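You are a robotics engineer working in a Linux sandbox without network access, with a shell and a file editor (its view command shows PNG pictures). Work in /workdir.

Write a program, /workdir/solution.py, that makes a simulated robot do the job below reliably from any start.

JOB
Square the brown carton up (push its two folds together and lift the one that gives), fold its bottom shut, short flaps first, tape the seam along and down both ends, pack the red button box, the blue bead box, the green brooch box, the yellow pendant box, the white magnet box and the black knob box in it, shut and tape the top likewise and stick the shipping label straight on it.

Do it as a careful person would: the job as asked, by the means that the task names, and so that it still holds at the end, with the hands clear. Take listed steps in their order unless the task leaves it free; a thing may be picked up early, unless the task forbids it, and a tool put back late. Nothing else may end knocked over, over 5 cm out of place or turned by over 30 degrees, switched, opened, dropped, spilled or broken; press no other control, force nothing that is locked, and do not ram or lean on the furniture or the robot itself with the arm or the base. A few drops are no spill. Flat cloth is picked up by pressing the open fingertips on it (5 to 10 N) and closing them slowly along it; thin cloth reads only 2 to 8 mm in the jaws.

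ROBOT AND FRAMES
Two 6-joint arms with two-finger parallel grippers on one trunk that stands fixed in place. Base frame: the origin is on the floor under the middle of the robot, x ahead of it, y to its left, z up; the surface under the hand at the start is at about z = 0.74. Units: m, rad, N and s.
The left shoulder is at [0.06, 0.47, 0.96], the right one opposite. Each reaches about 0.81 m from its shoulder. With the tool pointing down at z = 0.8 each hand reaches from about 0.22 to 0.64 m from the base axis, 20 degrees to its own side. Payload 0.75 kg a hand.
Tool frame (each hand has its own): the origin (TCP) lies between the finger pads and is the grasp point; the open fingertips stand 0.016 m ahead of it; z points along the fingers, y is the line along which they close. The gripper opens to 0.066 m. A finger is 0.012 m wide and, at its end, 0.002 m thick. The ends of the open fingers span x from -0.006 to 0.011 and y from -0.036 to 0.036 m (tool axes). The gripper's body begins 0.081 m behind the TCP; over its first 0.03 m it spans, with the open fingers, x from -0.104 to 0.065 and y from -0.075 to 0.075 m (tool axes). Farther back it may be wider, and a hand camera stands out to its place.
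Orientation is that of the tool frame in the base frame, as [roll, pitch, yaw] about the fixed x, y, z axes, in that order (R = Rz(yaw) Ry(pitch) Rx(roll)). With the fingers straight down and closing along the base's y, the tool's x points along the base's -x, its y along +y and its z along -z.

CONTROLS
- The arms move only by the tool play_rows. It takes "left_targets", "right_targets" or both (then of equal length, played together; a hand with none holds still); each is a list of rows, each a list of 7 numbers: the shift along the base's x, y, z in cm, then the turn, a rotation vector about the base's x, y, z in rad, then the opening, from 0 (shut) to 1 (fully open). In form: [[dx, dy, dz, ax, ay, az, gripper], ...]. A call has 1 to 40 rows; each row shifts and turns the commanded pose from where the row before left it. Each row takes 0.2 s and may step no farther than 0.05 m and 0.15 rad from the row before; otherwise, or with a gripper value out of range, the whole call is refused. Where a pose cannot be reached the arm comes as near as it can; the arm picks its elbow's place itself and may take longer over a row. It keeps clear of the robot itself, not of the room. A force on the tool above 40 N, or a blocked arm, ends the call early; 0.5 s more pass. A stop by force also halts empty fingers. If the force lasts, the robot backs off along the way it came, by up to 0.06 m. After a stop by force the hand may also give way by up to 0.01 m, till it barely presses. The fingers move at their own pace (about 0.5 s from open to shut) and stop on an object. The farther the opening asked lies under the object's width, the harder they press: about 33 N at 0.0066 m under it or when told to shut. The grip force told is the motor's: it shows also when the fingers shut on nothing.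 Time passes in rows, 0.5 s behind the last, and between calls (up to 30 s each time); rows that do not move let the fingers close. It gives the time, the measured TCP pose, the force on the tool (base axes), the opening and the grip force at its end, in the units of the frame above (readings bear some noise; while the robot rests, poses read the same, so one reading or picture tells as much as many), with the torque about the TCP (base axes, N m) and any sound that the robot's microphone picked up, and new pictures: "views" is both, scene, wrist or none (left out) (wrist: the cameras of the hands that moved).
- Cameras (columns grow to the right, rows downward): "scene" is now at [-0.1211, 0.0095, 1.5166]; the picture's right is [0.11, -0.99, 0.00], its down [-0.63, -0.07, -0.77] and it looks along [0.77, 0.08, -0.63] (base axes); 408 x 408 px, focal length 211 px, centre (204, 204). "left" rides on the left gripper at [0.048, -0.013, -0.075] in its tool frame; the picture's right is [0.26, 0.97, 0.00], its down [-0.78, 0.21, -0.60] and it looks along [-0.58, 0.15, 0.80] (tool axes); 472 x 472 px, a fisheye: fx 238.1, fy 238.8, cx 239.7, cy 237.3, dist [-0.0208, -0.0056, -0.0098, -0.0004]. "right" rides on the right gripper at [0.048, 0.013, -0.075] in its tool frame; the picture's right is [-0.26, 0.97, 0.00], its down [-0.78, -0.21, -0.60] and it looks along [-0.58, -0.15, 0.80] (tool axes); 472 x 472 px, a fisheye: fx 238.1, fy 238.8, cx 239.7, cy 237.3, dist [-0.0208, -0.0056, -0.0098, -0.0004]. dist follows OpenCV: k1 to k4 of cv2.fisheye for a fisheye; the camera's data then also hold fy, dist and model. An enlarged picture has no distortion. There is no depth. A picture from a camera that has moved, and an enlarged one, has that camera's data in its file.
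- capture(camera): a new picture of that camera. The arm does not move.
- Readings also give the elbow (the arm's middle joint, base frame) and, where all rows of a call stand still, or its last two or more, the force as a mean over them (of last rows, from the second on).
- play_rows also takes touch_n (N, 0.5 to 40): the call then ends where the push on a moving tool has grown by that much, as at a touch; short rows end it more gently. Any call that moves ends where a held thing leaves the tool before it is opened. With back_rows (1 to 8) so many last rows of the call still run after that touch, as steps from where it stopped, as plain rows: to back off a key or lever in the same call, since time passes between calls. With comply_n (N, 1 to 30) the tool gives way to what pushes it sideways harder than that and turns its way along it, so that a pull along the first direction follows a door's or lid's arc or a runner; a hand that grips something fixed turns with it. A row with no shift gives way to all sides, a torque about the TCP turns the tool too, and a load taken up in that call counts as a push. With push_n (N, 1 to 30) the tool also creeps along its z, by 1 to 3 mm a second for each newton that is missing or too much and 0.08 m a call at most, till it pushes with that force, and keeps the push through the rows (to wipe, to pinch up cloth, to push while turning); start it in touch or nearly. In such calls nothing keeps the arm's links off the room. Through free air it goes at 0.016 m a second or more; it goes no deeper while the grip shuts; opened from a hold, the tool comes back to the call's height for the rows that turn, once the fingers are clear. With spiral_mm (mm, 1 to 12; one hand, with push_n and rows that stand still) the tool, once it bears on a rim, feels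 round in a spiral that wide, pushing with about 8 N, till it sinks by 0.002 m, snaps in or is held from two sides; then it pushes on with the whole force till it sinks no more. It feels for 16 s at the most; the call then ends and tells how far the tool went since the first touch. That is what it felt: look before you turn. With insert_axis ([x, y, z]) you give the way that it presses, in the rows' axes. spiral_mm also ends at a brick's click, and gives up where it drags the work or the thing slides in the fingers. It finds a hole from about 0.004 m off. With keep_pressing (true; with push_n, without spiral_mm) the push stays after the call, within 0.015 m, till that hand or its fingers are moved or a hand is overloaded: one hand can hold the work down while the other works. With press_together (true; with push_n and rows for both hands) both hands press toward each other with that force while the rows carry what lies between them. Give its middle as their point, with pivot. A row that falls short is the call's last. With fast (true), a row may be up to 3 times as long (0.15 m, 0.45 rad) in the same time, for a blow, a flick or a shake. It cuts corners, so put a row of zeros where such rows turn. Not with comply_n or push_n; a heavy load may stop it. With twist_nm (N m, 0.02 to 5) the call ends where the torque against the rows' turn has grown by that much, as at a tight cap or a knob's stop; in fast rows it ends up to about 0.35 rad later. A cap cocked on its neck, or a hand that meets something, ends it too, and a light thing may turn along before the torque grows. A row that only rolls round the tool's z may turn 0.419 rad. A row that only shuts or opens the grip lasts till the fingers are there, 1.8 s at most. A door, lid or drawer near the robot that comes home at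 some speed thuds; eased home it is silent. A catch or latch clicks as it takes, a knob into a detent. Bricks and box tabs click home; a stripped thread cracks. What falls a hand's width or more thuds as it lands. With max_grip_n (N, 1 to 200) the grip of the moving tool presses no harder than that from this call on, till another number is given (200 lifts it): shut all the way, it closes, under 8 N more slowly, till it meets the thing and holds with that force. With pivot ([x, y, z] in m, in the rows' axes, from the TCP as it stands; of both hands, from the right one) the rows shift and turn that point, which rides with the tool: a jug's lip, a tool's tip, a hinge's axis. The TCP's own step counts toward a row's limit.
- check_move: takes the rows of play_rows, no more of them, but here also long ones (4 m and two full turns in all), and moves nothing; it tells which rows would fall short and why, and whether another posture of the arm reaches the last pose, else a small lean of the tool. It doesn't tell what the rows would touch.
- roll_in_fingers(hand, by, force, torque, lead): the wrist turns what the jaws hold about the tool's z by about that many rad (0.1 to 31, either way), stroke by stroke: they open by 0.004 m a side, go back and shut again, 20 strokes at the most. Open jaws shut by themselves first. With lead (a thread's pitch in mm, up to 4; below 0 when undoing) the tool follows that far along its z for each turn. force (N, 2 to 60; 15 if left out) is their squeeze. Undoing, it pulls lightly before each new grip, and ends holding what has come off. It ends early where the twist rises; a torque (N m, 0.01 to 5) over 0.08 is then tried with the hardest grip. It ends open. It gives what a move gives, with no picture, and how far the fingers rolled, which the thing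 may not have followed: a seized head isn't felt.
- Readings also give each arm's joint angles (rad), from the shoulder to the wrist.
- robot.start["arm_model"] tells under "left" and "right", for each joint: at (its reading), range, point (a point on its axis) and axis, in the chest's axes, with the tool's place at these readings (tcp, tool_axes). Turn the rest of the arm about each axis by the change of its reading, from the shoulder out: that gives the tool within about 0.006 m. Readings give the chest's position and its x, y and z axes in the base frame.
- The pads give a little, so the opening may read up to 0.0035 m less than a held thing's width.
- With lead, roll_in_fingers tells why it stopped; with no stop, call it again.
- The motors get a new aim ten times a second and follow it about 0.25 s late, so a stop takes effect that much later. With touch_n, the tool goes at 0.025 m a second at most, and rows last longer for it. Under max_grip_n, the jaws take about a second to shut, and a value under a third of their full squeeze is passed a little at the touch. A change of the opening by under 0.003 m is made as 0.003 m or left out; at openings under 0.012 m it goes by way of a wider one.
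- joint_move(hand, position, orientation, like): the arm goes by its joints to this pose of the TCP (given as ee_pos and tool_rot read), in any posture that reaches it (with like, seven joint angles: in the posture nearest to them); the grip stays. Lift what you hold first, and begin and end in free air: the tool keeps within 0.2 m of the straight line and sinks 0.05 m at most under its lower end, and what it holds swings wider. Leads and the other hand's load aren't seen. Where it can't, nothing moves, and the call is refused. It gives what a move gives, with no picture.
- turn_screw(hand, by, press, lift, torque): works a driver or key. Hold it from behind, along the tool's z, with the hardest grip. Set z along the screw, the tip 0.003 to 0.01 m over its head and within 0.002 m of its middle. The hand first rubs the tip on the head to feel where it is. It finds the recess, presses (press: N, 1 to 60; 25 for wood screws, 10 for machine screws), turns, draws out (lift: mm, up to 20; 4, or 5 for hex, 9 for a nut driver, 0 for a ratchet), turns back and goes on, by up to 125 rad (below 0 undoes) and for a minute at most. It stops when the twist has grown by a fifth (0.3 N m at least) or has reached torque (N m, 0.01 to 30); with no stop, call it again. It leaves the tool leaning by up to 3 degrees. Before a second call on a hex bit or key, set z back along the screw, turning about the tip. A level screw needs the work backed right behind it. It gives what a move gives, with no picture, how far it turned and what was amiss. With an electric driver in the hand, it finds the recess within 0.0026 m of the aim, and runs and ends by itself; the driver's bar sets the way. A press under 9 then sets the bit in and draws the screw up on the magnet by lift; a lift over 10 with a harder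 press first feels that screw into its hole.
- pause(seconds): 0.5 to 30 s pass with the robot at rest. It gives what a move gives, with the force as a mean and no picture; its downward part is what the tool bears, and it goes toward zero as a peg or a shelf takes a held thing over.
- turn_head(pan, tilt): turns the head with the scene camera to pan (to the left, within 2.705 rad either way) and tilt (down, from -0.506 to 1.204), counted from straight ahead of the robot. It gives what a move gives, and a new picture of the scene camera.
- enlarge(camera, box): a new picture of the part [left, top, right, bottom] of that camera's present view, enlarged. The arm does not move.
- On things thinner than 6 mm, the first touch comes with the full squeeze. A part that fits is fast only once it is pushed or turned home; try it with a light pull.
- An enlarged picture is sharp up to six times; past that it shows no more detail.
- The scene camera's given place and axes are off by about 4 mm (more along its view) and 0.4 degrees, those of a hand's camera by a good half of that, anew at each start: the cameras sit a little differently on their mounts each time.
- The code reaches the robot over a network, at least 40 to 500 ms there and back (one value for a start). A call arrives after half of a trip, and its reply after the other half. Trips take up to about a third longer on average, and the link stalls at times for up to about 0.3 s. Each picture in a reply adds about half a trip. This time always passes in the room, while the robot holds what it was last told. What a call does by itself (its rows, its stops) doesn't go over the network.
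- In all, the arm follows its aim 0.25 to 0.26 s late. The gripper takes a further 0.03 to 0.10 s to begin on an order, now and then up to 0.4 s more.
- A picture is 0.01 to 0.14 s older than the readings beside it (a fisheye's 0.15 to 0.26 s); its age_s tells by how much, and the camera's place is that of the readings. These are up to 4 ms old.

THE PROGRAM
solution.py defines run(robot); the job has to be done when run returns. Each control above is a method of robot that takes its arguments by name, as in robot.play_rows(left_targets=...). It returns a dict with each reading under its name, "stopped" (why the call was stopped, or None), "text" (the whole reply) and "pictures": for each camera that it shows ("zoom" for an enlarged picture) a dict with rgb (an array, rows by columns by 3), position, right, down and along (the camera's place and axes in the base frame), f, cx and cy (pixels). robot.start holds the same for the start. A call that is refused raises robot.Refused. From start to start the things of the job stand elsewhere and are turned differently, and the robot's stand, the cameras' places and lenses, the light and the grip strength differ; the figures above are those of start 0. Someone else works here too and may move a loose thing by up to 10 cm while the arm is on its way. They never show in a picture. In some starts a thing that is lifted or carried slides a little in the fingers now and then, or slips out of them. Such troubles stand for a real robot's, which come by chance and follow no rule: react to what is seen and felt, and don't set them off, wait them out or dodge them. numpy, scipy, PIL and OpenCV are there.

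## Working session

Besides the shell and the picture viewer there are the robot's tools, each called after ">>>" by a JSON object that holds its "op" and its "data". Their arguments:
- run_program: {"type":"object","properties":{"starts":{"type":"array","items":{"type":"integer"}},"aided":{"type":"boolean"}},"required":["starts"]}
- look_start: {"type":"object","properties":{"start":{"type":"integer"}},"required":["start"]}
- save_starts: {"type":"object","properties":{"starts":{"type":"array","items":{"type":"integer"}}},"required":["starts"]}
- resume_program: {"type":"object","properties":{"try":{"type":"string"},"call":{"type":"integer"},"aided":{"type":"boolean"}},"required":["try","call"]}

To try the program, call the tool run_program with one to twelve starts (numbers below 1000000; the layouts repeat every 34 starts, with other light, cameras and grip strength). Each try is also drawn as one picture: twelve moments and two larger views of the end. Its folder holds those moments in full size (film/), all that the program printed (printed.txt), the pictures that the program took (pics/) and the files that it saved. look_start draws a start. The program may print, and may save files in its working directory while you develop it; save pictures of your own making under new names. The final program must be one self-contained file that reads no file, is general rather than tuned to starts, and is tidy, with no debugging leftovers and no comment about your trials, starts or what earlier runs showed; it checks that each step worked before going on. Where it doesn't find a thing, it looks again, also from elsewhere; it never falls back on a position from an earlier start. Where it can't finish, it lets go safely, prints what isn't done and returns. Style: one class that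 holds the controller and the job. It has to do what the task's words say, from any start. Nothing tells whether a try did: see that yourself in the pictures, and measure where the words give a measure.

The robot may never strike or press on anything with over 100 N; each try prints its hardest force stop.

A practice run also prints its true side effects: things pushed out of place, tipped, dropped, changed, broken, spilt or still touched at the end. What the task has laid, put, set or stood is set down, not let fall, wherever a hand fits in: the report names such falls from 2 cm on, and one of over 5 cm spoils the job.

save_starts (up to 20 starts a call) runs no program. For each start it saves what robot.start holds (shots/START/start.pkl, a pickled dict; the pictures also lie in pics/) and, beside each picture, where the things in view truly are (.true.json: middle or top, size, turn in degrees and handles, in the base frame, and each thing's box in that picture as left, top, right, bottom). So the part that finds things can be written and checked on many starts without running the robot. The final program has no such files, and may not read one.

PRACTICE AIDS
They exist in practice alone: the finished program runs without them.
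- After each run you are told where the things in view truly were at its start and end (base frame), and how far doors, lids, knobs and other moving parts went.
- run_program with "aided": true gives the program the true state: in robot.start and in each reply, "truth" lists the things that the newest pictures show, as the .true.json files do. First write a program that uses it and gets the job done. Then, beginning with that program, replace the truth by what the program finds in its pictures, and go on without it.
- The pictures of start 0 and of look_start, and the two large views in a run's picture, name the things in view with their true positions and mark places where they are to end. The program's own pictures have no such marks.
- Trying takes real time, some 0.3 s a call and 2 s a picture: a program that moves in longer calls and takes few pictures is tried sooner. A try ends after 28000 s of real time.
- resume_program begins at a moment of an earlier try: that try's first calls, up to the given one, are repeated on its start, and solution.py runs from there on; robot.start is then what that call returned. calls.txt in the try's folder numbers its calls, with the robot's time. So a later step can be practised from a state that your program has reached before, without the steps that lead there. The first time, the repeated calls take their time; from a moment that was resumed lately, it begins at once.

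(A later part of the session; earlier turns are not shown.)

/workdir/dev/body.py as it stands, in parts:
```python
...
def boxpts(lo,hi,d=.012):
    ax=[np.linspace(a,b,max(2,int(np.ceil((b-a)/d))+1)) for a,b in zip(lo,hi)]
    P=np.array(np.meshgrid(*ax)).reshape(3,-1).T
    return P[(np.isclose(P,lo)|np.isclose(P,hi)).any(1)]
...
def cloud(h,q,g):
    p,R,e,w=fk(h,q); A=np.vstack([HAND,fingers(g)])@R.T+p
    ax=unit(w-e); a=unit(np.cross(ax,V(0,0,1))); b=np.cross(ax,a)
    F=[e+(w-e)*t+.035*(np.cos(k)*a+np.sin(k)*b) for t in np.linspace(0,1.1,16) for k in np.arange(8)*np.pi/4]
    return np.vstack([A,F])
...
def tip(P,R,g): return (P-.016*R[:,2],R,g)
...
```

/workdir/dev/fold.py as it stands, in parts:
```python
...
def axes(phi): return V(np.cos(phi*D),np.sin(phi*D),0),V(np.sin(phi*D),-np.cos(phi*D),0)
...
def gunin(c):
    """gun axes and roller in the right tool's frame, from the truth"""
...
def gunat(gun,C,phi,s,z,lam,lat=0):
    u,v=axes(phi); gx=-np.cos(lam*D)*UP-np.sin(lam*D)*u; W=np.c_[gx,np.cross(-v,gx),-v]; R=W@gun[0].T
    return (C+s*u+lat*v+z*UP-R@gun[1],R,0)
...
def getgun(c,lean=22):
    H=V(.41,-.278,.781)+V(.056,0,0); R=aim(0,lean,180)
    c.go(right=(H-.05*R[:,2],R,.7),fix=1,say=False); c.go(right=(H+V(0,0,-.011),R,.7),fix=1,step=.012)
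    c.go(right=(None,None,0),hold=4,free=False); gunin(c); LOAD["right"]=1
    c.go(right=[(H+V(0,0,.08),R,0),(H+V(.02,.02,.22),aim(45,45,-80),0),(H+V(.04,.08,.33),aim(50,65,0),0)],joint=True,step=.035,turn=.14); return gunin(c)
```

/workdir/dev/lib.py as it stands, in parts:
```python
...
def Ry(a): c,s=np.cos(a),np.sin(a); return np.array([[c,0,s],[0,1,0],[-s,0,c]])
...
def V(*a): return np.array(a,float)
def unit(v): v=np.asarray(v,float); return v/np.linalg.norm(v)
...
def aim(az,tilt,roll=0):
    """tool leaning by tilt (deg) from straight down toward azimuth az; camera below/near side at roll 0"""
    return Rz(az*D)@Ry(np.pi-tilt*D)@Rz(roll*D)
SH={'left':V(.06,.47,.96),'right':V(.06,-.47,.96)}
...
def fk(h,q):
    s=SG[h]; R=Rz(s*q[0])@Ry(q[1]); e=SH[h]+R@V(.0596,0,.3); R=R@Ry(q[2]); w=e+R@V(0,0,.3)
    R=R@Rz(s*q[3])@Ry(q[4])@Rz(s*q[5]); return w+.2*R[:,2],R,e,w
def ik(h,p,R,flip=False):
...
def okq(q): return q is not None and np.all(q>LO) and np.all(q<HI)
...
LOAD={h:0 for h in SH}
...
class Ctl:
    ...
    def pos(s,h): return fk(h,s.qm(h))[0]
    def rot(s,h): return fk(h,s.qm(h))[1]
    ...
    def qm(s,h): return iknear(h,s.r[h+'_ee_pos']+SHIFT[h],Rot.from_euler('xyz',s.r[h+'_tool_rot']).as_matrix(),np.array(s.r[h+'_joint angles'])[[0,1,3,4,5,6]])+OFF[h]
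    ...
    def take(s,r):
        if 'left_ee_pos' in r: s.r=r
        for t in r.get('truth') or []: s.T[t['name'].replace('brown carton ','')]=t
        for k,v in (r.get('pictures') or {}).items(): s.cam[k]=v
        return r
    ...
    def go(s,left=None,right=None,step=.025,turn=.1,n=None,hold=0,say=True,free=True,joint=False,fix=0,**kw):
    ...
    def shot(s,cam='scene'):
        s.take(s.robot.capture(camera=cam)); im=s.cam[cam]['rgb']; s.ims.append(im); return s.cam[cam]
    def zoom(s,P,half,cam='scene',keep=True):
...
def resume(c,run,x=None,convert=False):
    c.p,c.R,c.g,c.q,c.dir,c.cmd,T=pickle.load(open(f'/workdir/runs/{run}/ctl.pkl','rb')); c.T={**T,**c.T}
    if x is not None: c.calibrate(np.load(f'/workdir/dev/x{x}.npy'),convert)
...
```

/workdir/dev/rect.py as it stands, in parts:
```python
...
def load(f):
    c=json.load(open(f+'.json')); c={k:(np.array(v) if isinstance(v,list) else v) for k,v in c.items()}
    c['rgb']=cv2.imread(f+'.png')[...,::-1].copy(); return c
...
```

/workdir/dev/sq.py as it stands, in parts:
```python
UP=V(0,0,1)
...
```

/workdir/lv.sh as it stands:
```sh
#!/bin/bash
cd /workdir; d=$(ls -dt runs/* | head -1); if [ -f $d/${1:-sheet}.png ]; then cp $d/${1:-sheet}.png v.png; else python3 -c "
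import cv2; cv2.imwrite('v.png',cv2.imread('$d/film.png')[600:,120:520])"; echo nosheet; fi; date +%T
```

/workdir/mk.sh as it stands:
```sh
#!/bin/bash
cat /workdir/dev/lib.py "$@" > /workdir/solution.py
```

View /workdir/runs/051_start4/film.png

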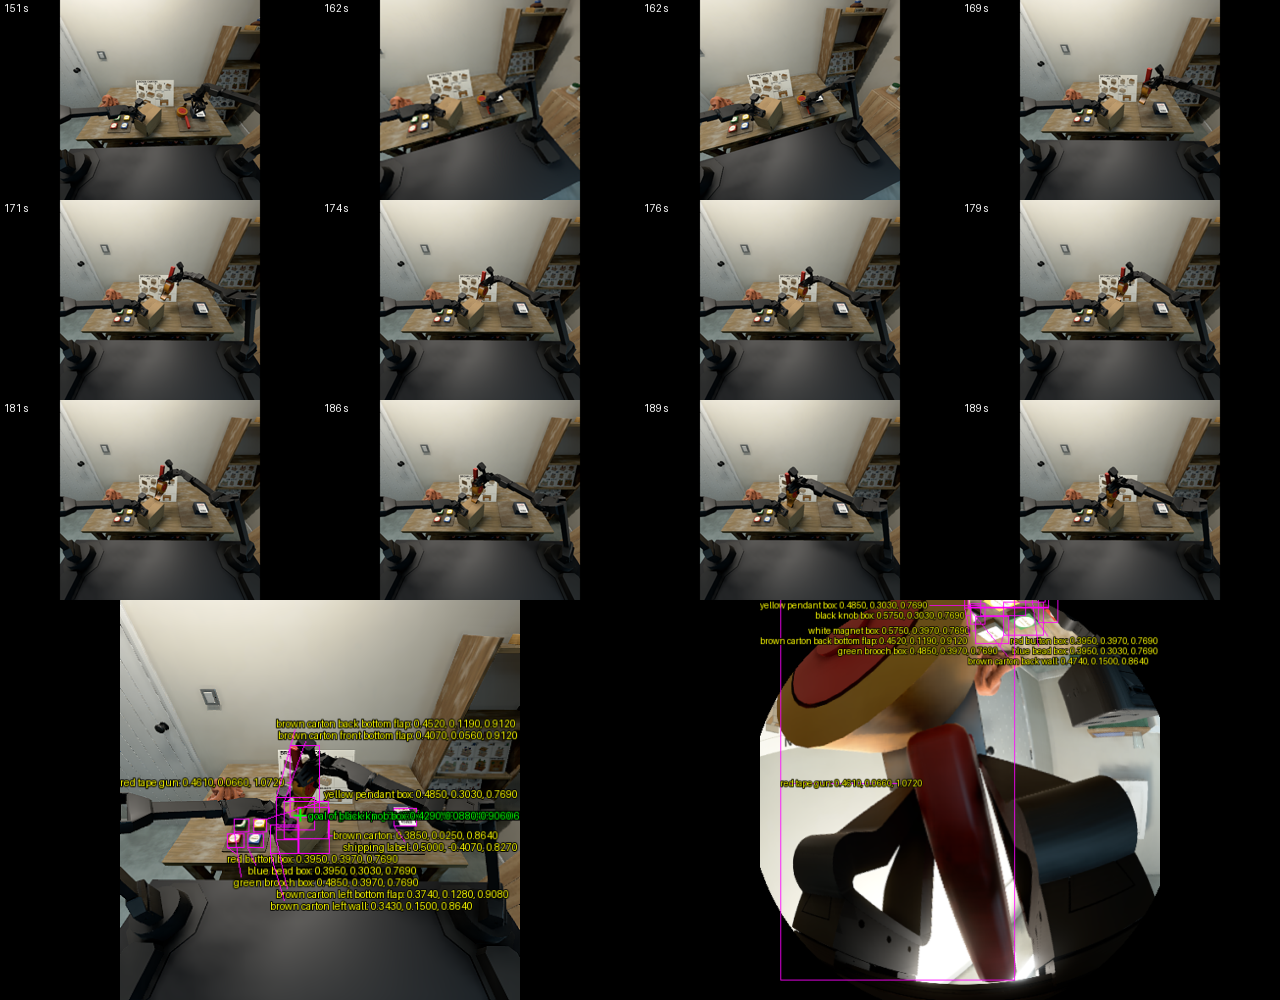

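```bash
cd /workdir && tail -42 runs/051_start4/calls.txt | cut -c1-70 | grep -v capture; cat > dev/e27.py <<'E'
def main(c):
    resume(c,'051_start4',4,False); C,phi=V(.429,.088,0),145; zh=.912; u,v=axes(phi); LOAD['right']=1
    gun=gunin(c)
    c.go(right=gunat(gun,C,phi,0,.96,5)); c.zoom(C-.04*u+.92*UP,.13)
    c.go(right=gunat(gun,C,phi,-.02,1.0,5,-.15)); c.zoom(C-.04*u+.92*UP,.13); c.shot('left')
    c.zoom(V(.68,.02,.86),.15);c.zoom(V(.68,.02,.76),.15); c.size=600; c.cols=3
E
./mk.sh dev/sq.py dev/fold.py dev/e27.py; timeout 60 python3 dev/mock.py 4 051_start4
```

```text
151 162.0 s play_rows
154 167.2 s play_rows
157 168.7 s turn_head
158 170.7 s play_rows
161 172.1 s play_rows
164 174.2 s play_rows
167 175.8 s play_rows
170 177.4 s play_rows
173 179.1 s play_rows
176 180.9 s play_rows
179 181.2 s enlarge
180 183.2 s play_rows
183 183.4 s enlarge
184 185.9 s play_rows
187 186.2 s enlarge
188 188.8 s play_rows
192 189.1 s enlarge
mock ok 3 s 8 calls
```

>>> {"op": "resume_program", "data": {"try": "051_start4", "call": 192, "aided": true}}

```text
start 4: the program ran to its end; ended at 193 s after 9 calls; force stops 0; side effects: tape gun is still touched; carton back bottom is still touched; carton front bottom is still touched; picture: runs/052_start4/film.png
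truly, at the start (base frame, m): red button box middle [0.395, 0.397, 0.769], turned -87.0 degrees; brown carton inside top [0.423, 0.1, 0.818], turned -90.0 degrees; blue bead box middle [0.395, 0.303, 0.769], turned -94.0 degrees; green brooch box middle [0.485, 0.397, 0.769], turned -89.0 degrees; yellow pendant box middle [0.485, 0.303, 0.769], turned -87.0 degrees; white magnet box middle [0.575, 0.397, 0.769], turned -94.0 degrees; black knob box middle [0.575, 0.303, 0.769], turned -89.0 degrees; shipping label middle [0.5, -0.407, 0.827], turned -90.0 degrees; brown carton back bottom flap middle [0.379, -0.05, 0.751], turned to 0.0 degrees (shut 90.0, open 0.0); brown carton front bottom flap middle [0.379, 0.1, 0.742], turned to 0.0 degrees (shut 90.0, open 0.0); brown carton left bottom flap middle [0.383, 0.13, 0.748], turned to 0.0 degrees (shut 90.0, open 0.0); brown carton back wall middle [0.466, -0.05, 0.751], turned to 178.0 degrees (shut 90.0, open 0.0); brown carton left wall middle [0.465, 0.13, 0.748], turned to 2.0 degrees (shut 90.0, open 0.0); brown carton back top flap middle [0.552, -0.05, 0.751], turned to 0.0 degrees (shut 90.0, open 0.0); brown carton front top flap middle [0.552, 0.1, 0.742], turned to 0.0 degrees (shut 90.0, open 0.0); brown carton left top flap middle [0.548, 0.13, 0.748], turned to 0.0 degrees (shut 90.0, open 0.0)
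truly, at the end (base frame, m): brown carton middle [0.385, 0.025, 0.864], turned -35.0 degrees; red button box middle [0.395, 0.397, 0.769], turned -87.0 degrees; brown carton inside top [0.429, 0.088, 0.906], turned -35.0 degrees; blue bead box middle [0.395, 0.303, 0.769], turned -94.0 degrees; green brooch box middle [0.485, 0.397, 0.769], turned -89.0 degrees; yellow pendant box middle [0.485, 0.303, 0.769], turned -87.0 degrees; white magnet box middle [0.575, 0.397, 0.769], turned -94.0 degrees; black knob box middle [0.575, 0.303, 0.769], turned -89.0 degrees; shipping label middle [0.5, -0.407, 0.827], turned -90.0 degrees; brown carton left bottom flap middle [0.374, 0.127, 0.908], turned to 89.9 degrees (shut 90.0, open 0.0); red tape gun middle [0.392, -0.07, 1.143], turned -36.0 degrees; brown carton left wall middle [0.343, 0.15, 0.864], turned to 89.8 degrees (shut 90.0, open 0.0); brown carton front bottom flap middle [0.407, 0.056, 0.912], turned to 89.5 degrees (shut 90.0, open 0.0); brown carton back bottom flap middle [0.452, 0.119, 0.912], turned to 90.2 degrees (shut 90.0, open 0.0); brown carton back wall middle [0.474, 0.15, 0.864], turned to 90.2 degrees (shut 90.0, open 0.0); brown carton right bottom flap middle [0.485, 0.048, 0.908], turned to 89.9 degrees (shut 90.0, open 0.0)
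truly, parts that move: brown carton back bottom flap turns from 90 (shut) to 0 (open) degrees: 0 at the start, 0 to 90.2 on the way, 90.2 at the end; brown carton front bottom flap turns from 90 (shut) to 0 (open) degrees: 0 at the start, 0 to 89.5 on the way, 89.5 at the end; brown carton left bottom flap turns from 90 (shut) to 0 (open) degrees: 0 at the start, 0 to 89.9 on the way, 89.9 at the end; brown carton back wall turns from 90 (shut) to 0 (open) degrees: 178 at the start, 90.1 to 178 on the way, 90.2 at the end; brown carton left wall turns from 90 (shut) to 0 (open) degrees: 2 at the start, 2 to 89.9 on the way, 89.8 at the end; brown carton back top flap turns from 90 (shut) to 0 (open) degrees: 0 at the start, 0 to 0 on the way, 0 at the end; brown carton front top flap turns from 90 (shut) to 0 (open) degrees: 0 at the start, 0 to 0 on the way, 0 at the end; brown carton left top flap turns from 90 (shut) to 0 (open) degrees: 0 at the start, 0 to 0 on the way, 0 at the end
   gun in tool [ 38. -14.   6.] [-47.   4. -30.] beta 23.1 yaw -0.8
t190 r[ 453   82 1147] e[ 1 -1  5] r0.8 F[ 7 11 -2] w21.8/33
t192 r[ 385  -51 1180] e[ 2 -1 -1] r0.4 F[ 4  8 -2] w21.8/33
```

```bash
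cd /workdir && ./lv.sh
```

```text
15:08:29
```

View /workdir/v.png

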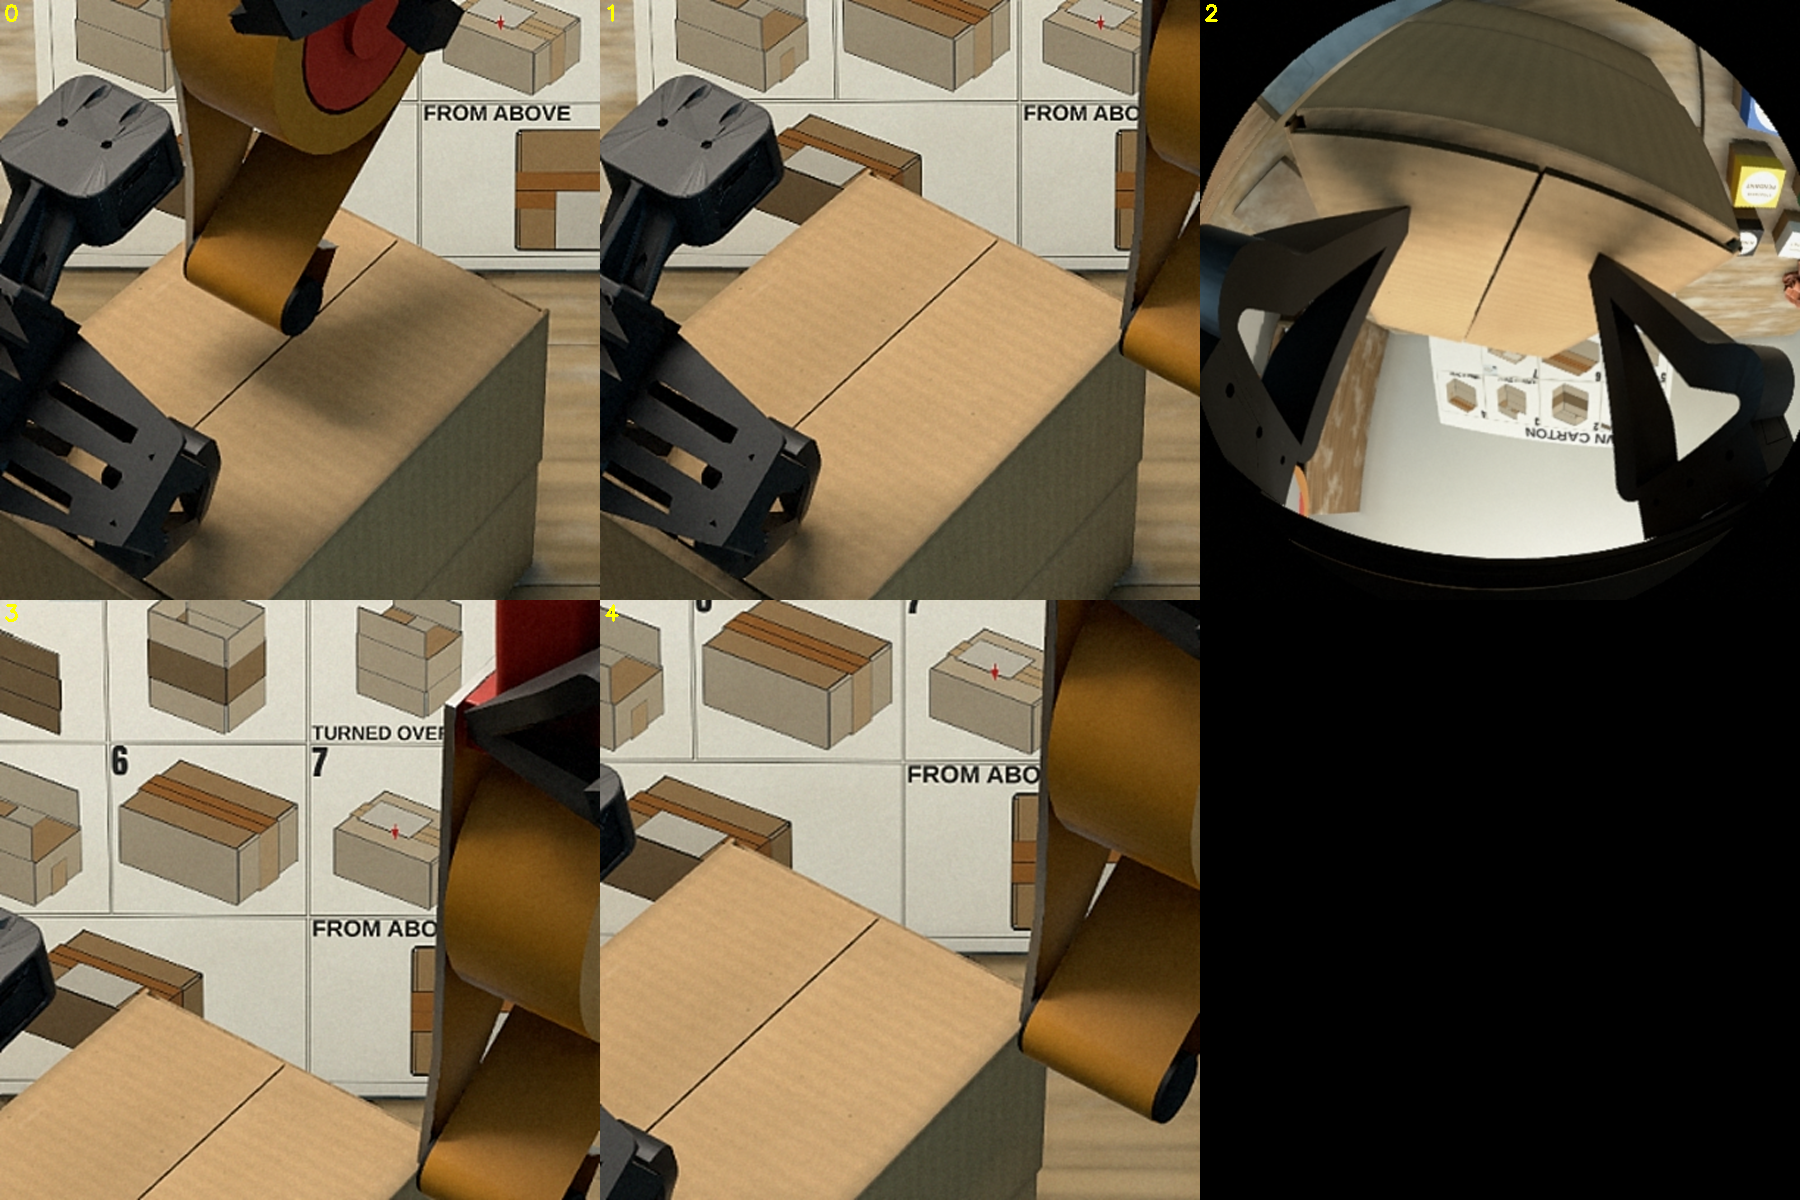

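```bash
cd /workdir && for r in 046 048 049; do echo "## $r"; sed -n '/^def main/,$p' runs/${r}_start4/solution.py | cut -c1-220; cat runs/${r}_start4/printed.txt | cut -c1-150; done
```

```text
## 046
def main(c):
    resume(c,'044_start4',4,False); C,phi=V(.429,.088,0),145; zh=.912; u,v=axes(phi)
    gun=getgun(c); c.take(c.robot.turn_head(pan=0,tilt=.75))
    c.go(right=gunat(gun,C,phi,-.15,.93,-10,-.05),joint=True); gun=gunin(c)
    c.go(right=gunat(gun,C,phi,-.14,.87,-10),fix=1); gun=gunin(c); c.zoom(C+.95*UP,.28)
    c.go(right=gunat(gun,C,phi,-.107,.87,-10),free=False,step=.005,hold=3); gunin(c); c.state()
    W=[gunat(gun,C,phi,-.107,.914,-10)]+[gunat(gun,C,phi,-.105-.003*np.cos(a*D),.914+.003*np.sin(a*D),-10) for a in(45,90)]
    c.go(right=W,free=False,step=.006); gunin(c); c.zoom(C-.08*u+.92*UP,.12)
    c.go(right=gunat(gun,C,phi,0,.917,0),free=False,step=.008); gunin(c); c.state(); c.zoom(C-.04*u+.92*UP,.16); c.shot('left')
t159 r[ 468 -279  771] e[ 2 -1  1] r0.3 F[-6 -3  5] w45.9/0
t160 r[ 469 -279  771] e[ 3 -1  1] r0.6 F[6 1 4] w45.9/0
t162 r[ 467 -277  771] e[1 1 1] r0.3 F[6 1 6] w21.8/33
   gun in tool [ 36. -19.   4.] [-51.  -2. -31.] beta 22.2 yaw -0.1
t167 r[ 508 -192 1092] e[  2   6 -19] r3.2 F[ 0 -1 -8] w21.8/33
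   gun in tool [ 39. -15.   6.] [-45.   3. -34.] beta 25.4 yaw -0.6
t171 r[ 582  -69 1099] e[-1 -1 -1] r0.9 F[-12  -5  -7] w21.8/34
   gun in tool [ 39. -15.   8.] [-45.   3. -32.] beta 25.4 yaw -0.3
t172 r[ 603  -23 1037] e[-2 -1 -4] r0.3 F[-12  -7  -5] w21.8/33
t173 r[ 605  -22 1043] e[1 1 2] r0.4 F[-13  -7  -7] w21.8/33
   gun in tool [ 40. -15.   7.] [-45.   2. -34.] beta 25.4 yaw -0.2
t176 r[ 586   -8 1025] e[  8  -6 -16] r1.7 F[15  7 -4] w21.8/33
   gun in tool [ 40. -15.   7.] [-45.   3. -33.] beta 25.1 yaw -0.6
    C[0.385, 0.025, 0.864] yaw-35.0 tilt90 bbf=90 bw=90 fbf=89 in[0.429, 0.088, 0.906] -35.0 lbf=90 lw=90 rbf=90
t179 r[ 586   -6 1067] e[  9  -5 -21] r2.4 F[10  3 -5] w21.8/33
   gun in tool [ 39. -15.   7.] [-45.   3. -34.] beta 26.1 yaw -0.6
t183 r[ 501   53 1079] e[ 36 -23 -18] r9.3 F[16 -2 -6] w26.6/33
   STOP ['heard: rip']
   gun in tool [ 32. -24.   7.] [-45.  19. -30.] beta 25.4 yaw -16.5
    C[0.384, 0.025, 0.864] yaw-35.0 tilt90 bbf=90 bw=90 fbf=90 in[0.429, 0.088, 0.906] -35.0 lbf=90 lw=90 rbf=90
## 048
def main(c):
    resume(c,'044_start4',4,False); C,phi=V(.429,.088,0),145; zh=.912; u,v=axes(phi)
    gun=getgun(c); c.take(c.robot.turn_head(pan=0,tilt=.75))
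    c.go(right=gunat(gun,C,phi,-.15,.93,-5,-.05),joint=True); gun=gunin(c)
    c.go(right=gunat(gun,C,phi,-.135,.87,-5),fix=1); gun=gunin(c); c.shot('left')
    c.go(right=gunat(gun,C,phi,-.109,.87,-5),free=False,step=.005,hold=3); gunin(c); c.state()
    c.go(right=gunat(gun,C,phi,-.111,.914,-5),free=False,step=.006); gunin(c)
    W=[gunat(gun,C,phi,-.105-.009*np.cos(a*D),.914+.011*np.sin(a*D),-5) for a in(45,90)]+[gunat(gun,C,phi,-.09,.921,-5)]
    c.go(right=W,free=False,step=.006); gunin(c); c.zoom(C-.08*u+.92*UP,.12)
    c.go(right=gunat(gun,C,phi,0,.918,0),free=False,step=.008); gunin(c); c.state(); c.zoom(C-.04*u+.92*UP,.16); c.shot('left')
t160 r[ 470 -280  771] e[ 4 -2  1] r0.3 F[-7 -3  6] w45.9/0
t161 r[ 465 -276  771] e[-1  2  1] r0.4 F[ 6  3 -3] w45.9/0
t162 r[ 465 -276  771] e[-1  2  1] r0.2 F[-7 -2  7] w21.8/34
   gun in tool [ 39. -18.   5.] [-48.  -3. -30.] beta 22.1 yaw 1.3
t167 r[ 504 -197 1111] e[-2  1  0] r0.4 F[ 0  0 -8] w21.8/33
   gun in tool [ 41. -15.   7.] [-43.   3. -32.] beta 25.0 yaw -0.6
t171 r[ 572  -60 1104] e[ 0  0 -4] r0.4 F[-11  -7  -7] w21.8/33
   gun in tool [ 42. -15.   8.] [-42.   3. -31.] beta 25.1 yaw -0.8
t172 r[ 588  -12 1047] e[ 0 -1 -2] r0.3 F[-10  -7  -5] w21.8/33
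   gun in tool [ 42. -15.   7.] [-43.   3. -33.] beta 25.3 yaw -0.5
t175 r[ 572    0 1051] e[ 5 -4  3] r1.4 F[12  5 -6] w21.8/33
   gun in tool [ 41. -15.   8.] [-43.   3. -33.] beta 25.7 yaw -0.4
    C[0.385, 0.025, 0.864] yaw-35.0 tilt90 bbf=90 bw=90 fbf=89 in[0.429, 0.088, 0.906] -35.0 lbf=90 lw=90 rbf=90
t178 r[ 571    1 1099] e[ 2 -3  7] r0.2 F[-8 -6 -8] w21.8/33
   gun in tool [ 42. -15.   7.] [-43.   3. -32.] beta 25.0 yaw -0.7
t180 r[ 550   16 1105] e[-1  0  6] r0.3 F[14  9  0] w21.8/33
   gun in tool [ 42. -14.   8.] [-43.   4. -32.] beta 25.3 yaw -0.5
t184 r[ 464   75 1108] e[-1 -1  8] r0.5 F[ 8 10 -2] w21.8/33
   gun in tool [ 41. -14.   9.] [-44.   4. -32.] beta 25.6 yaw -0.6
    C[0.385, 0.025, 0.864] yaw-35.0 tilt90 bbf=90 bw=90 fbf=90 in[0.429, 0.088, 0.906] -35.0 lbf=90 lw=90 rbf=90
## 049
def main(c):
    resume(c,'046_start4',4,False); C,phi=V(.429,.088,0),145; zh=.912; u,v=axes(phi); LOAD['right']=1
    h='right'; qc=iknear(h,c.cmd[h][0]+SHIFT[h],c.cmd[h][1],c.q[h])+OFF[h]
    G=Ry(-25.3*D)@np.diag([1.,-1,-1]); gun=G,V(.04,-.015,.007)+G@V(.141,-.051,0)
    c.go(right=gunat(gun,C,phi,-.10,.917,-5),free=False,step=.01); gunin(c); c.zoom(C-.08*u+.92*UP,.12)
    c.go(right=gunat(gun,C,phi,-.10,.95,-5),free=False,step=.006); gunin(c); c.zoom(C-.08*u+.92*UP,.12)
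    c.go(right=gunat(gun,C,phi,-.07,.96,-5),free=False,step=.006); gunin(c); c.zoom(C-.08*u+.92*UP,.12)
    c.go(right=[gunat(gun,C,phi,-.07,.92,-5),gunat(gun,C,phi,0,.92,-5)],free=False,step=.006); gunin(c); c.zoom(C-.04*u+.92*UP,.16)
    c.go(right=gunat(gun,C,phi,-.03,.99,-5),free=False,step=.006); gunin(c); c.zoom(C-.04*u+.92*UP,.16)
    c.go(right=gunat(gun,C,phi,-.1,1.0,-5,-.17),free=False)
    c.go(left=(c.p['left']+.1*UP,None,1),say=False)
    p,R=lookat('left',V(.60,.06,1.0),V(.53,.03,.86),V(1,-.7,0)); print(ik('left',p,R))
    c.go(left=(V(.6,.08,.97),aim(-35,55,150),1),joint=True,say=False); c.shot('left'); c.state()
t187 r[ 560    9 1118] e[ 0 -1 25] r2.5 F[-13  -8  -9] w21.8/33
   STOP ['heard: rip']
   gun in tool [ 44. -14.   4.] [-43.   1. -29.] beta 20.7 yaw 0.8
t189 r[ 561    8 1152] e[ 2 -2 25] r2.7 F[-13 -10 -10] w21.8/34
   gun in tool [ 45. -13.   4.] [-42.   2. -29.] beta 20.9 yaw 1.1
t191 r[ 535   27 1163] e[ 0  0 27] r2.6 F[14 11  2] w21.8/33
   gun in tool [ 44. -13.   5.] [-43.   3. -28.] beta 20.9 yaw 0.3
t196 r[ 477   68 1123] e[ 0  1 27] r2.7 F[11 11  0] w21.8/34
   gun in tool [ 44. -13.   5.] [-43.   3. -28.] beta 20.8 yaw 0.3
t199 r[ 502   49 1192] e[ 0 -1 26] r2.6 F[-13 -11 -12] w21.8/33
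   STOP ['heard: snap']
   gun in tool [ 45. -13.   5.] [-43.   2. -28.] beta 20.6 yaw 1.0
t201 r[ 510   27 1122] e[ 48 157 -55] r4.5 F[-7 -7 -8] w21.8/33
   STOP ['stopped in row 4 (right hand): the force on the tool passed its limit at 40 N (the reading']
None
    C[0.383, 0.025, 0.864] yaw-36.0 tilt90 bbf=78 bw=90 fbf=78 in[0.428, 0.087, 0.906] -36.0 rbf=89 rw=90
```

```bash
cd /workdir && cat > dev/e26.py <<'E'
def main(c):
    resume(c,'044_start4',4,False); C,phi=V(.429,.088,0),145; zh=.912; u,v=axes(phi)
    gun=getgun(c); c.take(c.robot.turn_head(pan=0,tilt=.75))
    def tw():
        h='right'; r=c.pos(h)+c.rot(h)@gunin(c)[1]-C if not MOCK else C; print('      roller s %.0f lat %.0f z %.0f'%(r@u*1000,r@v*1000,r[2]*1000),'dq',np.round((c.q[h]-c.qm(h))*1000))
    def to(s,z,lam,**k): c.go(right=gunat(gun,C,phi,s,z,lam),free=False,step=.005,say=False,**k); print(s,z,end=''); tw()
    c.go(right=gunat(gun,C,phi,-.15,.93,-12,-.05),joint=True); gun=gunin(c)
    c.go(right=gunat(gun,C,phi,-.135,.87,-12),fix=1); gun=gunin(c)
    to(-.092,.87,-12,hold=1); to(-.092,.91,-12); to(-.095,.926,-12); to(-.095,.905,-10)
    to(-.075,.905,-5); c.zoom(C-.08*u+.92*UP,.12)
    to(-.055,.90,-5); to(-.035,.895,-5); c.zoom(C-.08*u+.92*UP,.12)
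    to(-.015,.905,0); to(.005,.912,0); c.zoom(C-.04*u+.92*UP,.14); to(.005,.95,0); c.zoom(C-.04*u+.92*UP,.14)
E
./mk.sh dev/sq.py dev/fold.py dev/e26.py; timeout 60 python3 dev/mock.py 4 044_start4
```

```text
mock ok 33 s 22 calls
```

>>> {"op": "resume_program", "data": {"try": "044_start4", "call": 146, "aided": true}}

```text
start 4: the program ran to its end; ended at 195 s after 52 calls; force stops 0; side effects: tape gun is still touched; carton back bottom is still touched; carton front bottom is still touched; picture: runs/053_start4/film.png
truly, at the start (base frame, m): red button box middle [0.395, 0.397, 0.769], turned -87.0 degrees; brown carton inside top [0.423, 0.1, 0.818], turned -90.0 degrees; blue bead box middle [0.395, 0.303, 0.769], turned -94.0 degrees; green brooch box middle [0.485, 0.397, 0.769], turned -89.0 degrees; yellow pendant box middle [0.485, 0.303, 0.769], turned -87.0 degrees; white magnet box middle [0.575, 0.397, 0.769], turned -94.0 degrees; black knob box middle [0.575, 0.303, 0.769], turned -89.0 degrees; shipping label middle [0.5, -0.407, 0.827], turned -90.0 degrees; brown carton back bottom flap middle [0.379, -0.05, 0.751], turned to 0.0 degrees (shut 90.0, open 0.0); brown carton front bottom flap middle [0.379, 0.1, 0.742], turned to 0.0 degrees (shut 90.0, open 0.0); brown carton left bottom flap middle [0.383, 0.13, 0.748], turned to 0.0 degrees (shut 90.0, open 0.0); brown carton back wall middle [0.466, -0.05, 0.751], turned to 178.0 degrees (shut 90.0, open 0.0); brown carton left wall middle [0.465, 0.13, 0.748], turned to 2.0 degrees (shut 90.0, open 0.0); brown carton back top flap middle [0.552, -0.05, 0.751], turned to 0.0 degrees (shut 90.0, open 0.0); brown carton front top flap middle [0.552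, 0.1, 0.742], turned to 0.0 degrees (shut 90.0, open 0.0); brown carton left top flap middle [0.548, 0.13, 0.748], turned to 0.0 degrees (shut 90.0, open 0.0)
truly, at the end (base frame, m): brown carton middle [0.385, 0.025, 0.864], turned -35.0 degrees; red button box middle [0.395, 0.397, 0.769], turned -87.0 degrees; brown carton inside top [0.429, 0.088, 0.906], turned -35.0 degrees; blue bead box middle [0.395, 0.303, 0.769], turned -94.0 degrees; green brooch box middle [0.485, 0.397, 0.769], turned -89.0 degrees; yellow pendant box middle [0.485, 0.303, 0.769], turned -87.0 degrees; white magnet box middle [0.575, 0.397, 0.769], turned -94.0 degrees; black knob box middle [0.575, 0.303, 0.769], turned -89.0 degrees; shipping label middle [0.5, -0.407, 0.827], turned -90.0 degrees; brown carton left bottom flap middle [0.374, 0.128, 0.908], turned to 90.0 degrees (shut 90.0, open 0.0); red tape gun middle [0.467, 0.061, 1.091], turned -86.0 degrees; brown carton left wall middle [0.343, 0.15, 0.864], turned to 89.8 degrees (shut 90.0, open 0.0); brown carton front bottom flap middle [0.407, 0.057, 0.912], turned to 90.3 degrees (shut 90.0, open 0.0); brown carton back bottom flap middle [0.452, 0.119, 0.912], turned to 90.3 degrees (shut 90.0, open 0.0); brown carton back wall middle [0.474, 0.15, 0.864], turned to 90.2 degrees (shut 90.0, open 0.0); brown carton right bottom flap middle [0.486, 0.048, 0.908], turned to 90.0 degrees (shut 90.0, open 0.0)
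truly, parts that move: brown carton back bottom flap turns from 90 (shut) to 0 (open) degrees: 0 at the start, 0 to 90.3 on the way, 90.3 at the end; brown carton front bottom flap turns from 90 (shut) to 0 (open) degrees: 0 at the start, 0 to 90.3 on the way, 90.3 at the end; brown carton left bottom flap turns from 90 (shut) to 0 (open) degrees: 0 at the start, 0 to 90 on the way, 90 at the end; brown carton back wall turns from 90 (shut) to 0 (open) degrees: 178 at the start, 90.1 to 178 on the way, 90.2 at the end; brown carton left wall turns from 90 (shut) to 0 (open) degrees: 2 at the start, 2 to 89.9 on the way, 89.8 at the end; brown carton back top flap turns from 90 (shut) to 0 (open) degrees: 0 at the start, 0 to 0 on the way, 0 at the end; brown carton front top flap turns from 90 (shut) to 0 (open) degrees: 0 at the start, 0 to 0 on the way, 0 at the end; brown carton left top flap turns from 90 (shut) to 0 (open) degrees: 0 at the start, 0 to 0 on the way, 0 at the end
t160 r[ 470 -280  771] e[ 4 -2  1] r0.3 F[-7 -3  6] w45.9/0
t161 r[ 465 -276  771] e[-1  2  1] r0.4 F[ 6  3 -3] w45.9/0
t162 r[ 465 -276  771] e[-1  2  1] r0.2 F[-7 -2  7] w21.8/34
   gun in tool [ 39. -18.   5.] [-48.  -3. -30.] beta 22.1 yaw 1.3
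t167 r[ 504 -197 1111] e[-2  1  0] r0.7 F[ 0  1 -8] w21.8/33
   gun in tool [ 41. -14.   6.] [-44.   3. -32.] beta 24.3 yaw 0.0
t171 r[ 590  -72 1096] e[ 0  0 -4] r0.6 F[-12  -5  -7] w21.8/34
   gun in tool [ 41. -15.   8.] [-43.   3. -31.] beta 24.7 yaw -0.6
t172 r[ 605  -24 1038] e[-1 -1 -2] r0.2 F[-11  -7  -5] w21.8/33
t173 r[ 606  -22 1042] e[0 1 1] r0.2 F[-13  -7  -6] w21.8/33
   gun in tool [ 42. -14.   7.] [-42.   3. -32.] beta 24.9 yaw -0.2
    ['heard: rip'] None
-0.092 0.87   gun in tool [ 42. -15.   7.] [-43.   4. -31.] beta 24.4 yaw -1.1
      roller s -118 lat -4 z 872 dq [25.  8. -1.  7.  2. 43.]
    ['heard: rip'] None
-0.092 0.91   gun in tool [ 42. -15.   8.] [-43.   4. -31.] beta 24.7 yaw -1.3
      roller s -118 lat -4 z 910 dq [ 21.   1.  12.  18. -12.  46.]
-0.095 0.926   gun in tool [ 42. -16.   7.] [-42.   4. -32.] beta 24.8 yaw -1.6
      roller s -102 lat -0 z 929 dq [ 10.  -8.  21.  -1. -16.   2.]
    ['heard: rip'] None
-0.095 0.905   gun in tool [ 42. -14.   7.] [-43.   3. -32.] beta 24.6 yaw -0.3
      roller s -95 lat 3 z 927 dq [  6.  18.  20.  -1.  -9. -24.]
    ['heard: rip'] None
-0.075 0.905   gun in tool [ 41. -15.   7.] [-43.   3. -31.] beta 24.4 yaw -0.9
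      roller s -77 lat 2 z 927 dq [  6.  21.  17.  -4. -10.  -8.]
    ['heard: rip'] None
-0.055 0.9   gun in tool [ 41. -14.   7.] [-43.   3. -31.] beta 24.2 yaw -0.4
      roller s -57 lat 2 z 927 dq [  7.  34.   6. -18.  -3.   8.]
    ['heard: rip'] None
-0.035 0.895   gun in tool [ 41. -15.   7.] [-43.   3. -31.] beta 24.7 yaw -0.6
      roller s -39 lat 5 z 927 dq [ 10.  36.  14. -19.  -8.   8.]
    ['heard: rip'] None
-0.015 0.905   gun in tool [ 41. -14.   8.] [-44.   4. -31.] beta 24.5 yaw -1.0
      roller s -17 lat 3 z 927 dq [ 3. 25.  9. -9. -1. 13.]
0.005 0.912   gun in tool [ 41. -14.   7.] [-44.   4. -31.] beta 24.2 yaw -0.3
      roller s 2 lat -1 z 927 dq [ 4. 20.  2. -2. -7. 10.]
0.005 0.95   gun in tool [ 41. -14.   8.] [-44.   3. -31.] beta 24.4 yaw -0.3
      roller s 4 lat -2 z 950 dq [  2.   5. -10.  -4.   4.   8.]
```

```bash
cd /workdir && ./lv.sh
```

```text
15:11:42
```

View /workdir/v.png

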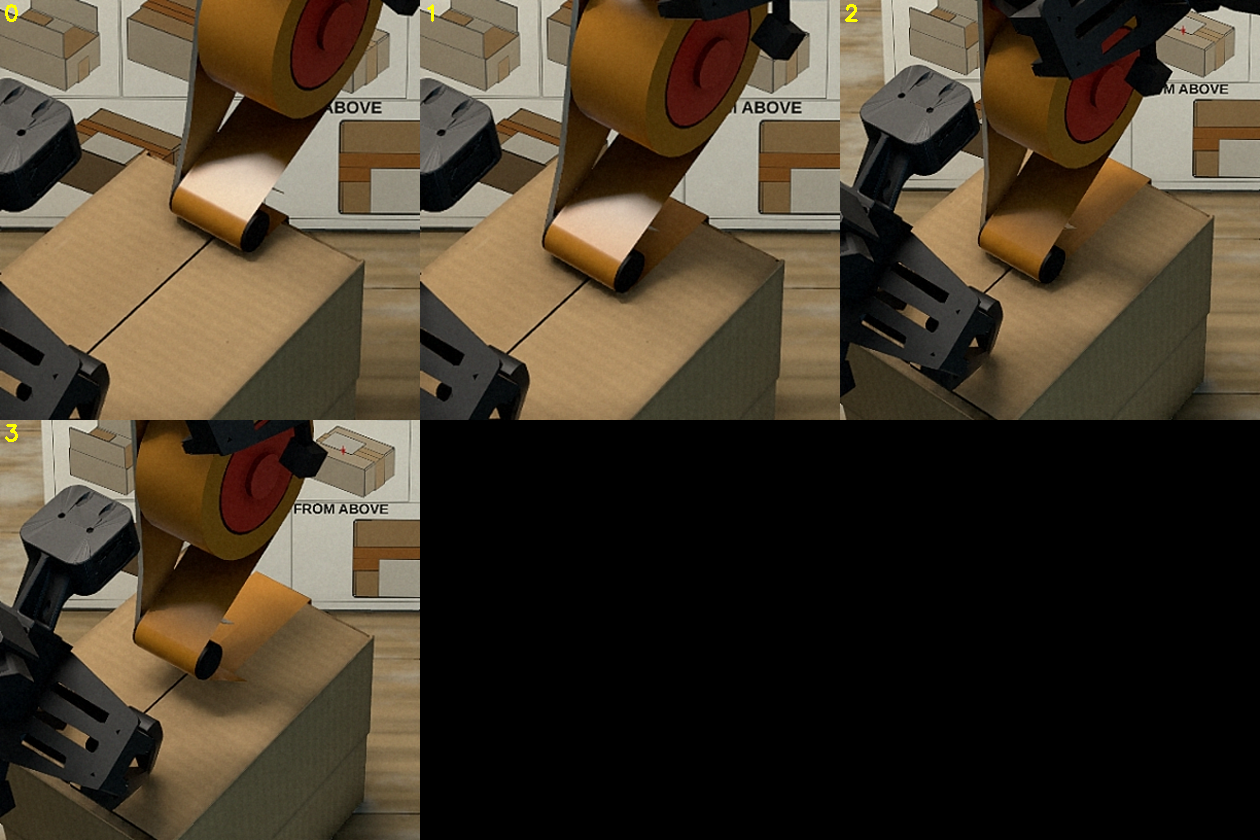

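```bash
cd /workdir
cat > dev/k2.py <<'E'
import sys; sys.path.insert(0,'/workdir/dev')
from body import *
from scipy.spatial import cKDTree
def gunat(gun,C,phi,s,z,lam,lat=0):
    u,v=axes(phi); gx=-np.cos(lam*D)*UP-np.sin(lam*D)*u; W=np.c_[gx,np.cross(-v,gx),-v]; R=W@gun[0].T
    return (C+s*u+lat*v+z*UP-R@gun[1],R,0)
GP=np.vstack([boxpts((-.154,-.028,-.015),(-.02,-.006,.015)),boxpts((.12,-.063,-.03),(.153,-.025,.03)),[(.035+.055*np.cos(a),.0075+.055*np.sin(a),z) for a in np.arange(0,6.3,.3) for z in(-.03,0,.03)]])
def arm(h,q,g):
    p,R,e,w=fk(h,q); ax=unit(e-SH[h]); a=unit(np.cross(ax,V(0,1,.1))); b=np.cross(ax,a)
    return np.vstack([cloud(h,q,g),[SH[h]+(e-SH[h])*t+.04*(np.cos(k)*a+np.sin(k)*b) for t in np.linspace(0,1.1,12) for k in np.arange(8)*np.pi/4]])
for C in (V(.42,.08,0),V(.40,.04,0),V(.42,0,0),V(.42,-.05,0)):
  for phi in (140,150,160,170):
    out=[]
    for top in(.914,.844):
      dm=0;q5=9;gap=9;q6=[];bad=0;l5=9
      for be in(20,32):
        G=Ry(-be*D)@np.diag([1.,-1,-1]); a=V(.041,-.015,.007); gun=G,a+G@V(.141,-.051,0); u,v=axes(phi)
        for s,dz,lam,L in((-.135,-.045,-10,0),(-.095,0,-10,0),(-.02,0,0,0),(0.02,0,10,1),(.1,0,40,1),(.1,-.045,55,1),(.18,-.045,55,1)):
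            p,R,_=gunat(gun,C,phi,s,top+dz,lam); q=ik('right',p,R)
            if not okq(q): bad+=1; continue
            dm=max(dm,np.linalg.norm(p-.2*R[:,2]-SH['right'])); q5=min(q5,q[4]); q6.append(q[[3,5]])
            pl,Rl,_=tip(C+top*UP+.07*u,aim(phi+180,30),1) if L==0 else tip(C+top*UP+.052*v-.02*u,aim(phi+90,40),1)
            ql=ik('left',pl,Rl)
            if not okq(ql): bad+=10; continue
            l5=min(l5,ql[4]); dl=np.linalg.norm(pl-.2*Rl[:,2]-SH['left'])
            gap=min(gap,cKDTree(arm('left',ql,1)).query(np.vstack([arm('right',q,.3),(GP@G.T+a)@R.T+p]))[0].min())
      out.append(f'd{dm:.3f} q5 {q5:.2f} l5 {l5:.2f} dl{dl:.2f} gap{gap*1000:.0f} q4{np.min(q6,0)[0]:.1f}..{np.max(q6,0)[0]:.1f} bad{bad}')
    print(C[:2],phi,' | '.join(out))
E
timeout 100 python3 dev/k2.py; python3 - <<'E'
import json,numpy as np
for s in range(20):
    T={t['name']:t for c in('scene','left','right') for t in json.load(open(f'/workdir/shots/{s}/pics/000_{c}.true.json'))['things']}
    l=T['shipping label']['centre']; b=[t['centre'] for n,t in T.items() if n.endswith(' box')]
    print(s,'label',l[:2],'boxes',len(b),np.min(b,0)[:2],np.max(b,0)[:2])
E
```

```text
[0.42 0.08] 140 d0.601 q5 0.20 l5 0.54 dl0.57 gap4 q4-1.3..1.3 bad4 | d0.595 q5 0.04 l5 0.32 dl0.56 gap4 q4-1.7..1.8 bad4
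[0.42 0.08] 150 d0.594 q5 0.21 l5 0.61 dl0.54 gap4 q4-1.6..1.1 bad1 | d0.578 q5 0.04 l5 0.42 dl0.53 gap4 q4-1.8..1.4 bad1
[0.42 0.08] 160 d0.605 q5 0.28 l5 0.73 dl0.51 gap4 q4-1.9..1.0 bad2 | d0.592 q5 0.19 l5 0.55 dl0.50 gap4 q4-2.1..1.5 bad2
[0.42 0.08] 170 d0.599 q5 0.18 l5 0.86 dl0.48 gap4 q4-2.4..1.0 bad4 | d0.575 q5 0.32 l5 0.69 dl0.46 gap4 q4-2.6..1.5 bad4
[0.4  0.04] 140 d0.602 q5 0.12 l5 0.58 dl0.58 gap4 q4-1.5..1.5 bad2 | d0.594 q5 0.09 l5 0.38 dl0.56 gap4 q4-2.9..2.0 bad2
[0.4  0.04] 150 d0.588 q5 0.13 l5 0.68 dl0.54 gap4 q4-1.7..1.3 bad0 | d0.579 q5 0.09 l5 0.49 dl0.53 gap4 q4-2.8..1.9 bad0
[0.4  0.04] 160 d0.602 q5 0.24 l5 0.80 dl0.51 gap4 q4-2.0..1.2 bad0 | d0.584 q5 0.21 l5 0.63 dl0.50 gap4 q4-2.2..1.9 bad0
[0.4  0.04] 170 d0.599 q5 0.23 l5 0.93 dl0.48 gap4 q4-2.4..1.2 bad3 | d0.603 q5 0.37 l5 0.77 dl0.47 gap4 q4-2.6..1.6 bad2
[0.42 0.  ] 140 d0.573 q5 0.12 l5 0.65 dl0.44 gap40 q4-1.6..1.5 bad71 | d0.567 q5 0.14 l5 0.46 dl0.60 gap4 q4-2.1..2.6 bad1
[0.42 0.  ] 150 d0.556 q5 0.11 l5 0.74 dl0.58 gap4 q4-1.8..1.3 bad0 | d0.537 q5 0.13 l5 0.57 dl0.57 gap4 q4-2.0..2.7 bad0
[0.42 0.  ] 160 d0.601 q5 0.31 l5 0.86 dl0.55 gap4 q4-2.1..1.2 bad0 | d0.583 q5 0.31 l5 0.70 dl0.54 gap4 q4-2.3..1.9 bad0
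[0.42 0.  ] 170 d0.597 q5 0.20 l5 1.01 dl0.52 gap4 q4-2.6..1.3 bad3 | d0.602 q5 0.33 l5 0.85 dl0.50 gap4 q4-2.9..1.6 bad2
[ 0.42 -0.05] 140 d0.566 q5 0.13 l5 0.74 dl0.48 gap40 q4-1.7..1.5 bad80 | d0.557 q5 0.20 l5 0.56 dl0.47 gap40 q4-2.5..2.4 bad80
[ 0.42 -0.05] 150 d0.538 q5 0.14 l5 0.84 dl0.50 gap40 q4-1.9..1.4 bad80 | d0.518 q5 0.18 l5 0.67 dl0.60 gap4 q4-2.1..2.5 bad0
[ 0.42 -0.05] 160 d0.582 q5 0.37 l5 0.97 dl0.58 gap4 q4-2.2..1.4 bad0 | d0.563 q5 0.32 l5 0.81 dl0.57 gap4 q4-2.4..1.9 bad0
[ 0.42 -0.05] 170 d0.596 q5 0.21 l5 1.07 dl0.55 gap4 q4-2.8..1.4 bad2 | d0.585 q5 0.32 l5 0.94 dl0.53 gap4 q4-3.0..1.7 bad1
0 label [0.493, -0.32] boxes 6 [0.393 0.381] [0.581 0.491]
1 label [0.445, -0.469] boxes 6 [0.373 0.277] [0.468 0.457]
2 label [0.413, -0.471] boxes 6 [0.307 0.239] [0.488 0.336]
3 label [0.435, -0.449] boxes 6 [0.345 0.235] [0.529 0.339]
4 label [0.5, -0.407] boxes 6 [0.395 0.303] [0.575 0.397]
5 label [0.428, -0.473] boxes 6 [0.345 0.253] [0.527 0.351]
6 label [0.483, -0.435] boxes 6 [0.396 0.244] [0.583 0.354]
7 label [0.449, -0.467] boxes 6 [0.33  0.231] [0.51  0.325]
8 label [0.5, -0.457] boxes 6 [0.399 0.251] [0.581 0.35 ]
9 label [0.431, -0.476] boxes 6 [0.345 0.253] [0.525 0.347]
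10 label [0.449, -0.414] boxes 6 [0.337 0.274] [0.52  0.374]
11 label [0.45, -0.476] boxes 6 [0.345 0.254] [0.451 0.44 ]
12 label [0.5, -0.407] boxes 6 [0.361 0.36 ] [0.466 0.546]
13 label [0.396, -0.475] boxes 6 [0.294 0.295] [0.391 0.477]
14 label [0.466, -0.467] boxes 6 [0.305 0.245] [0.491 0.351]
15 label [0.479, -0.375] boxes 6 [0.373 0.4  ] [0.468 0.58 ]
16 label [0.477, -0.406] boxes 6 [0.384 0.295] [0.567 0.396]
17 label [0.428, -0.361] boxes 6 [0.359 0.329] [0.539 0.424]
18 label [0.449, -0.525] boxes 6 [0.357 0.208] [0.538 0.305]
19 label [0.428, -0.343] boxes 6 [0.351 0.337] [0.54  0.451]
```

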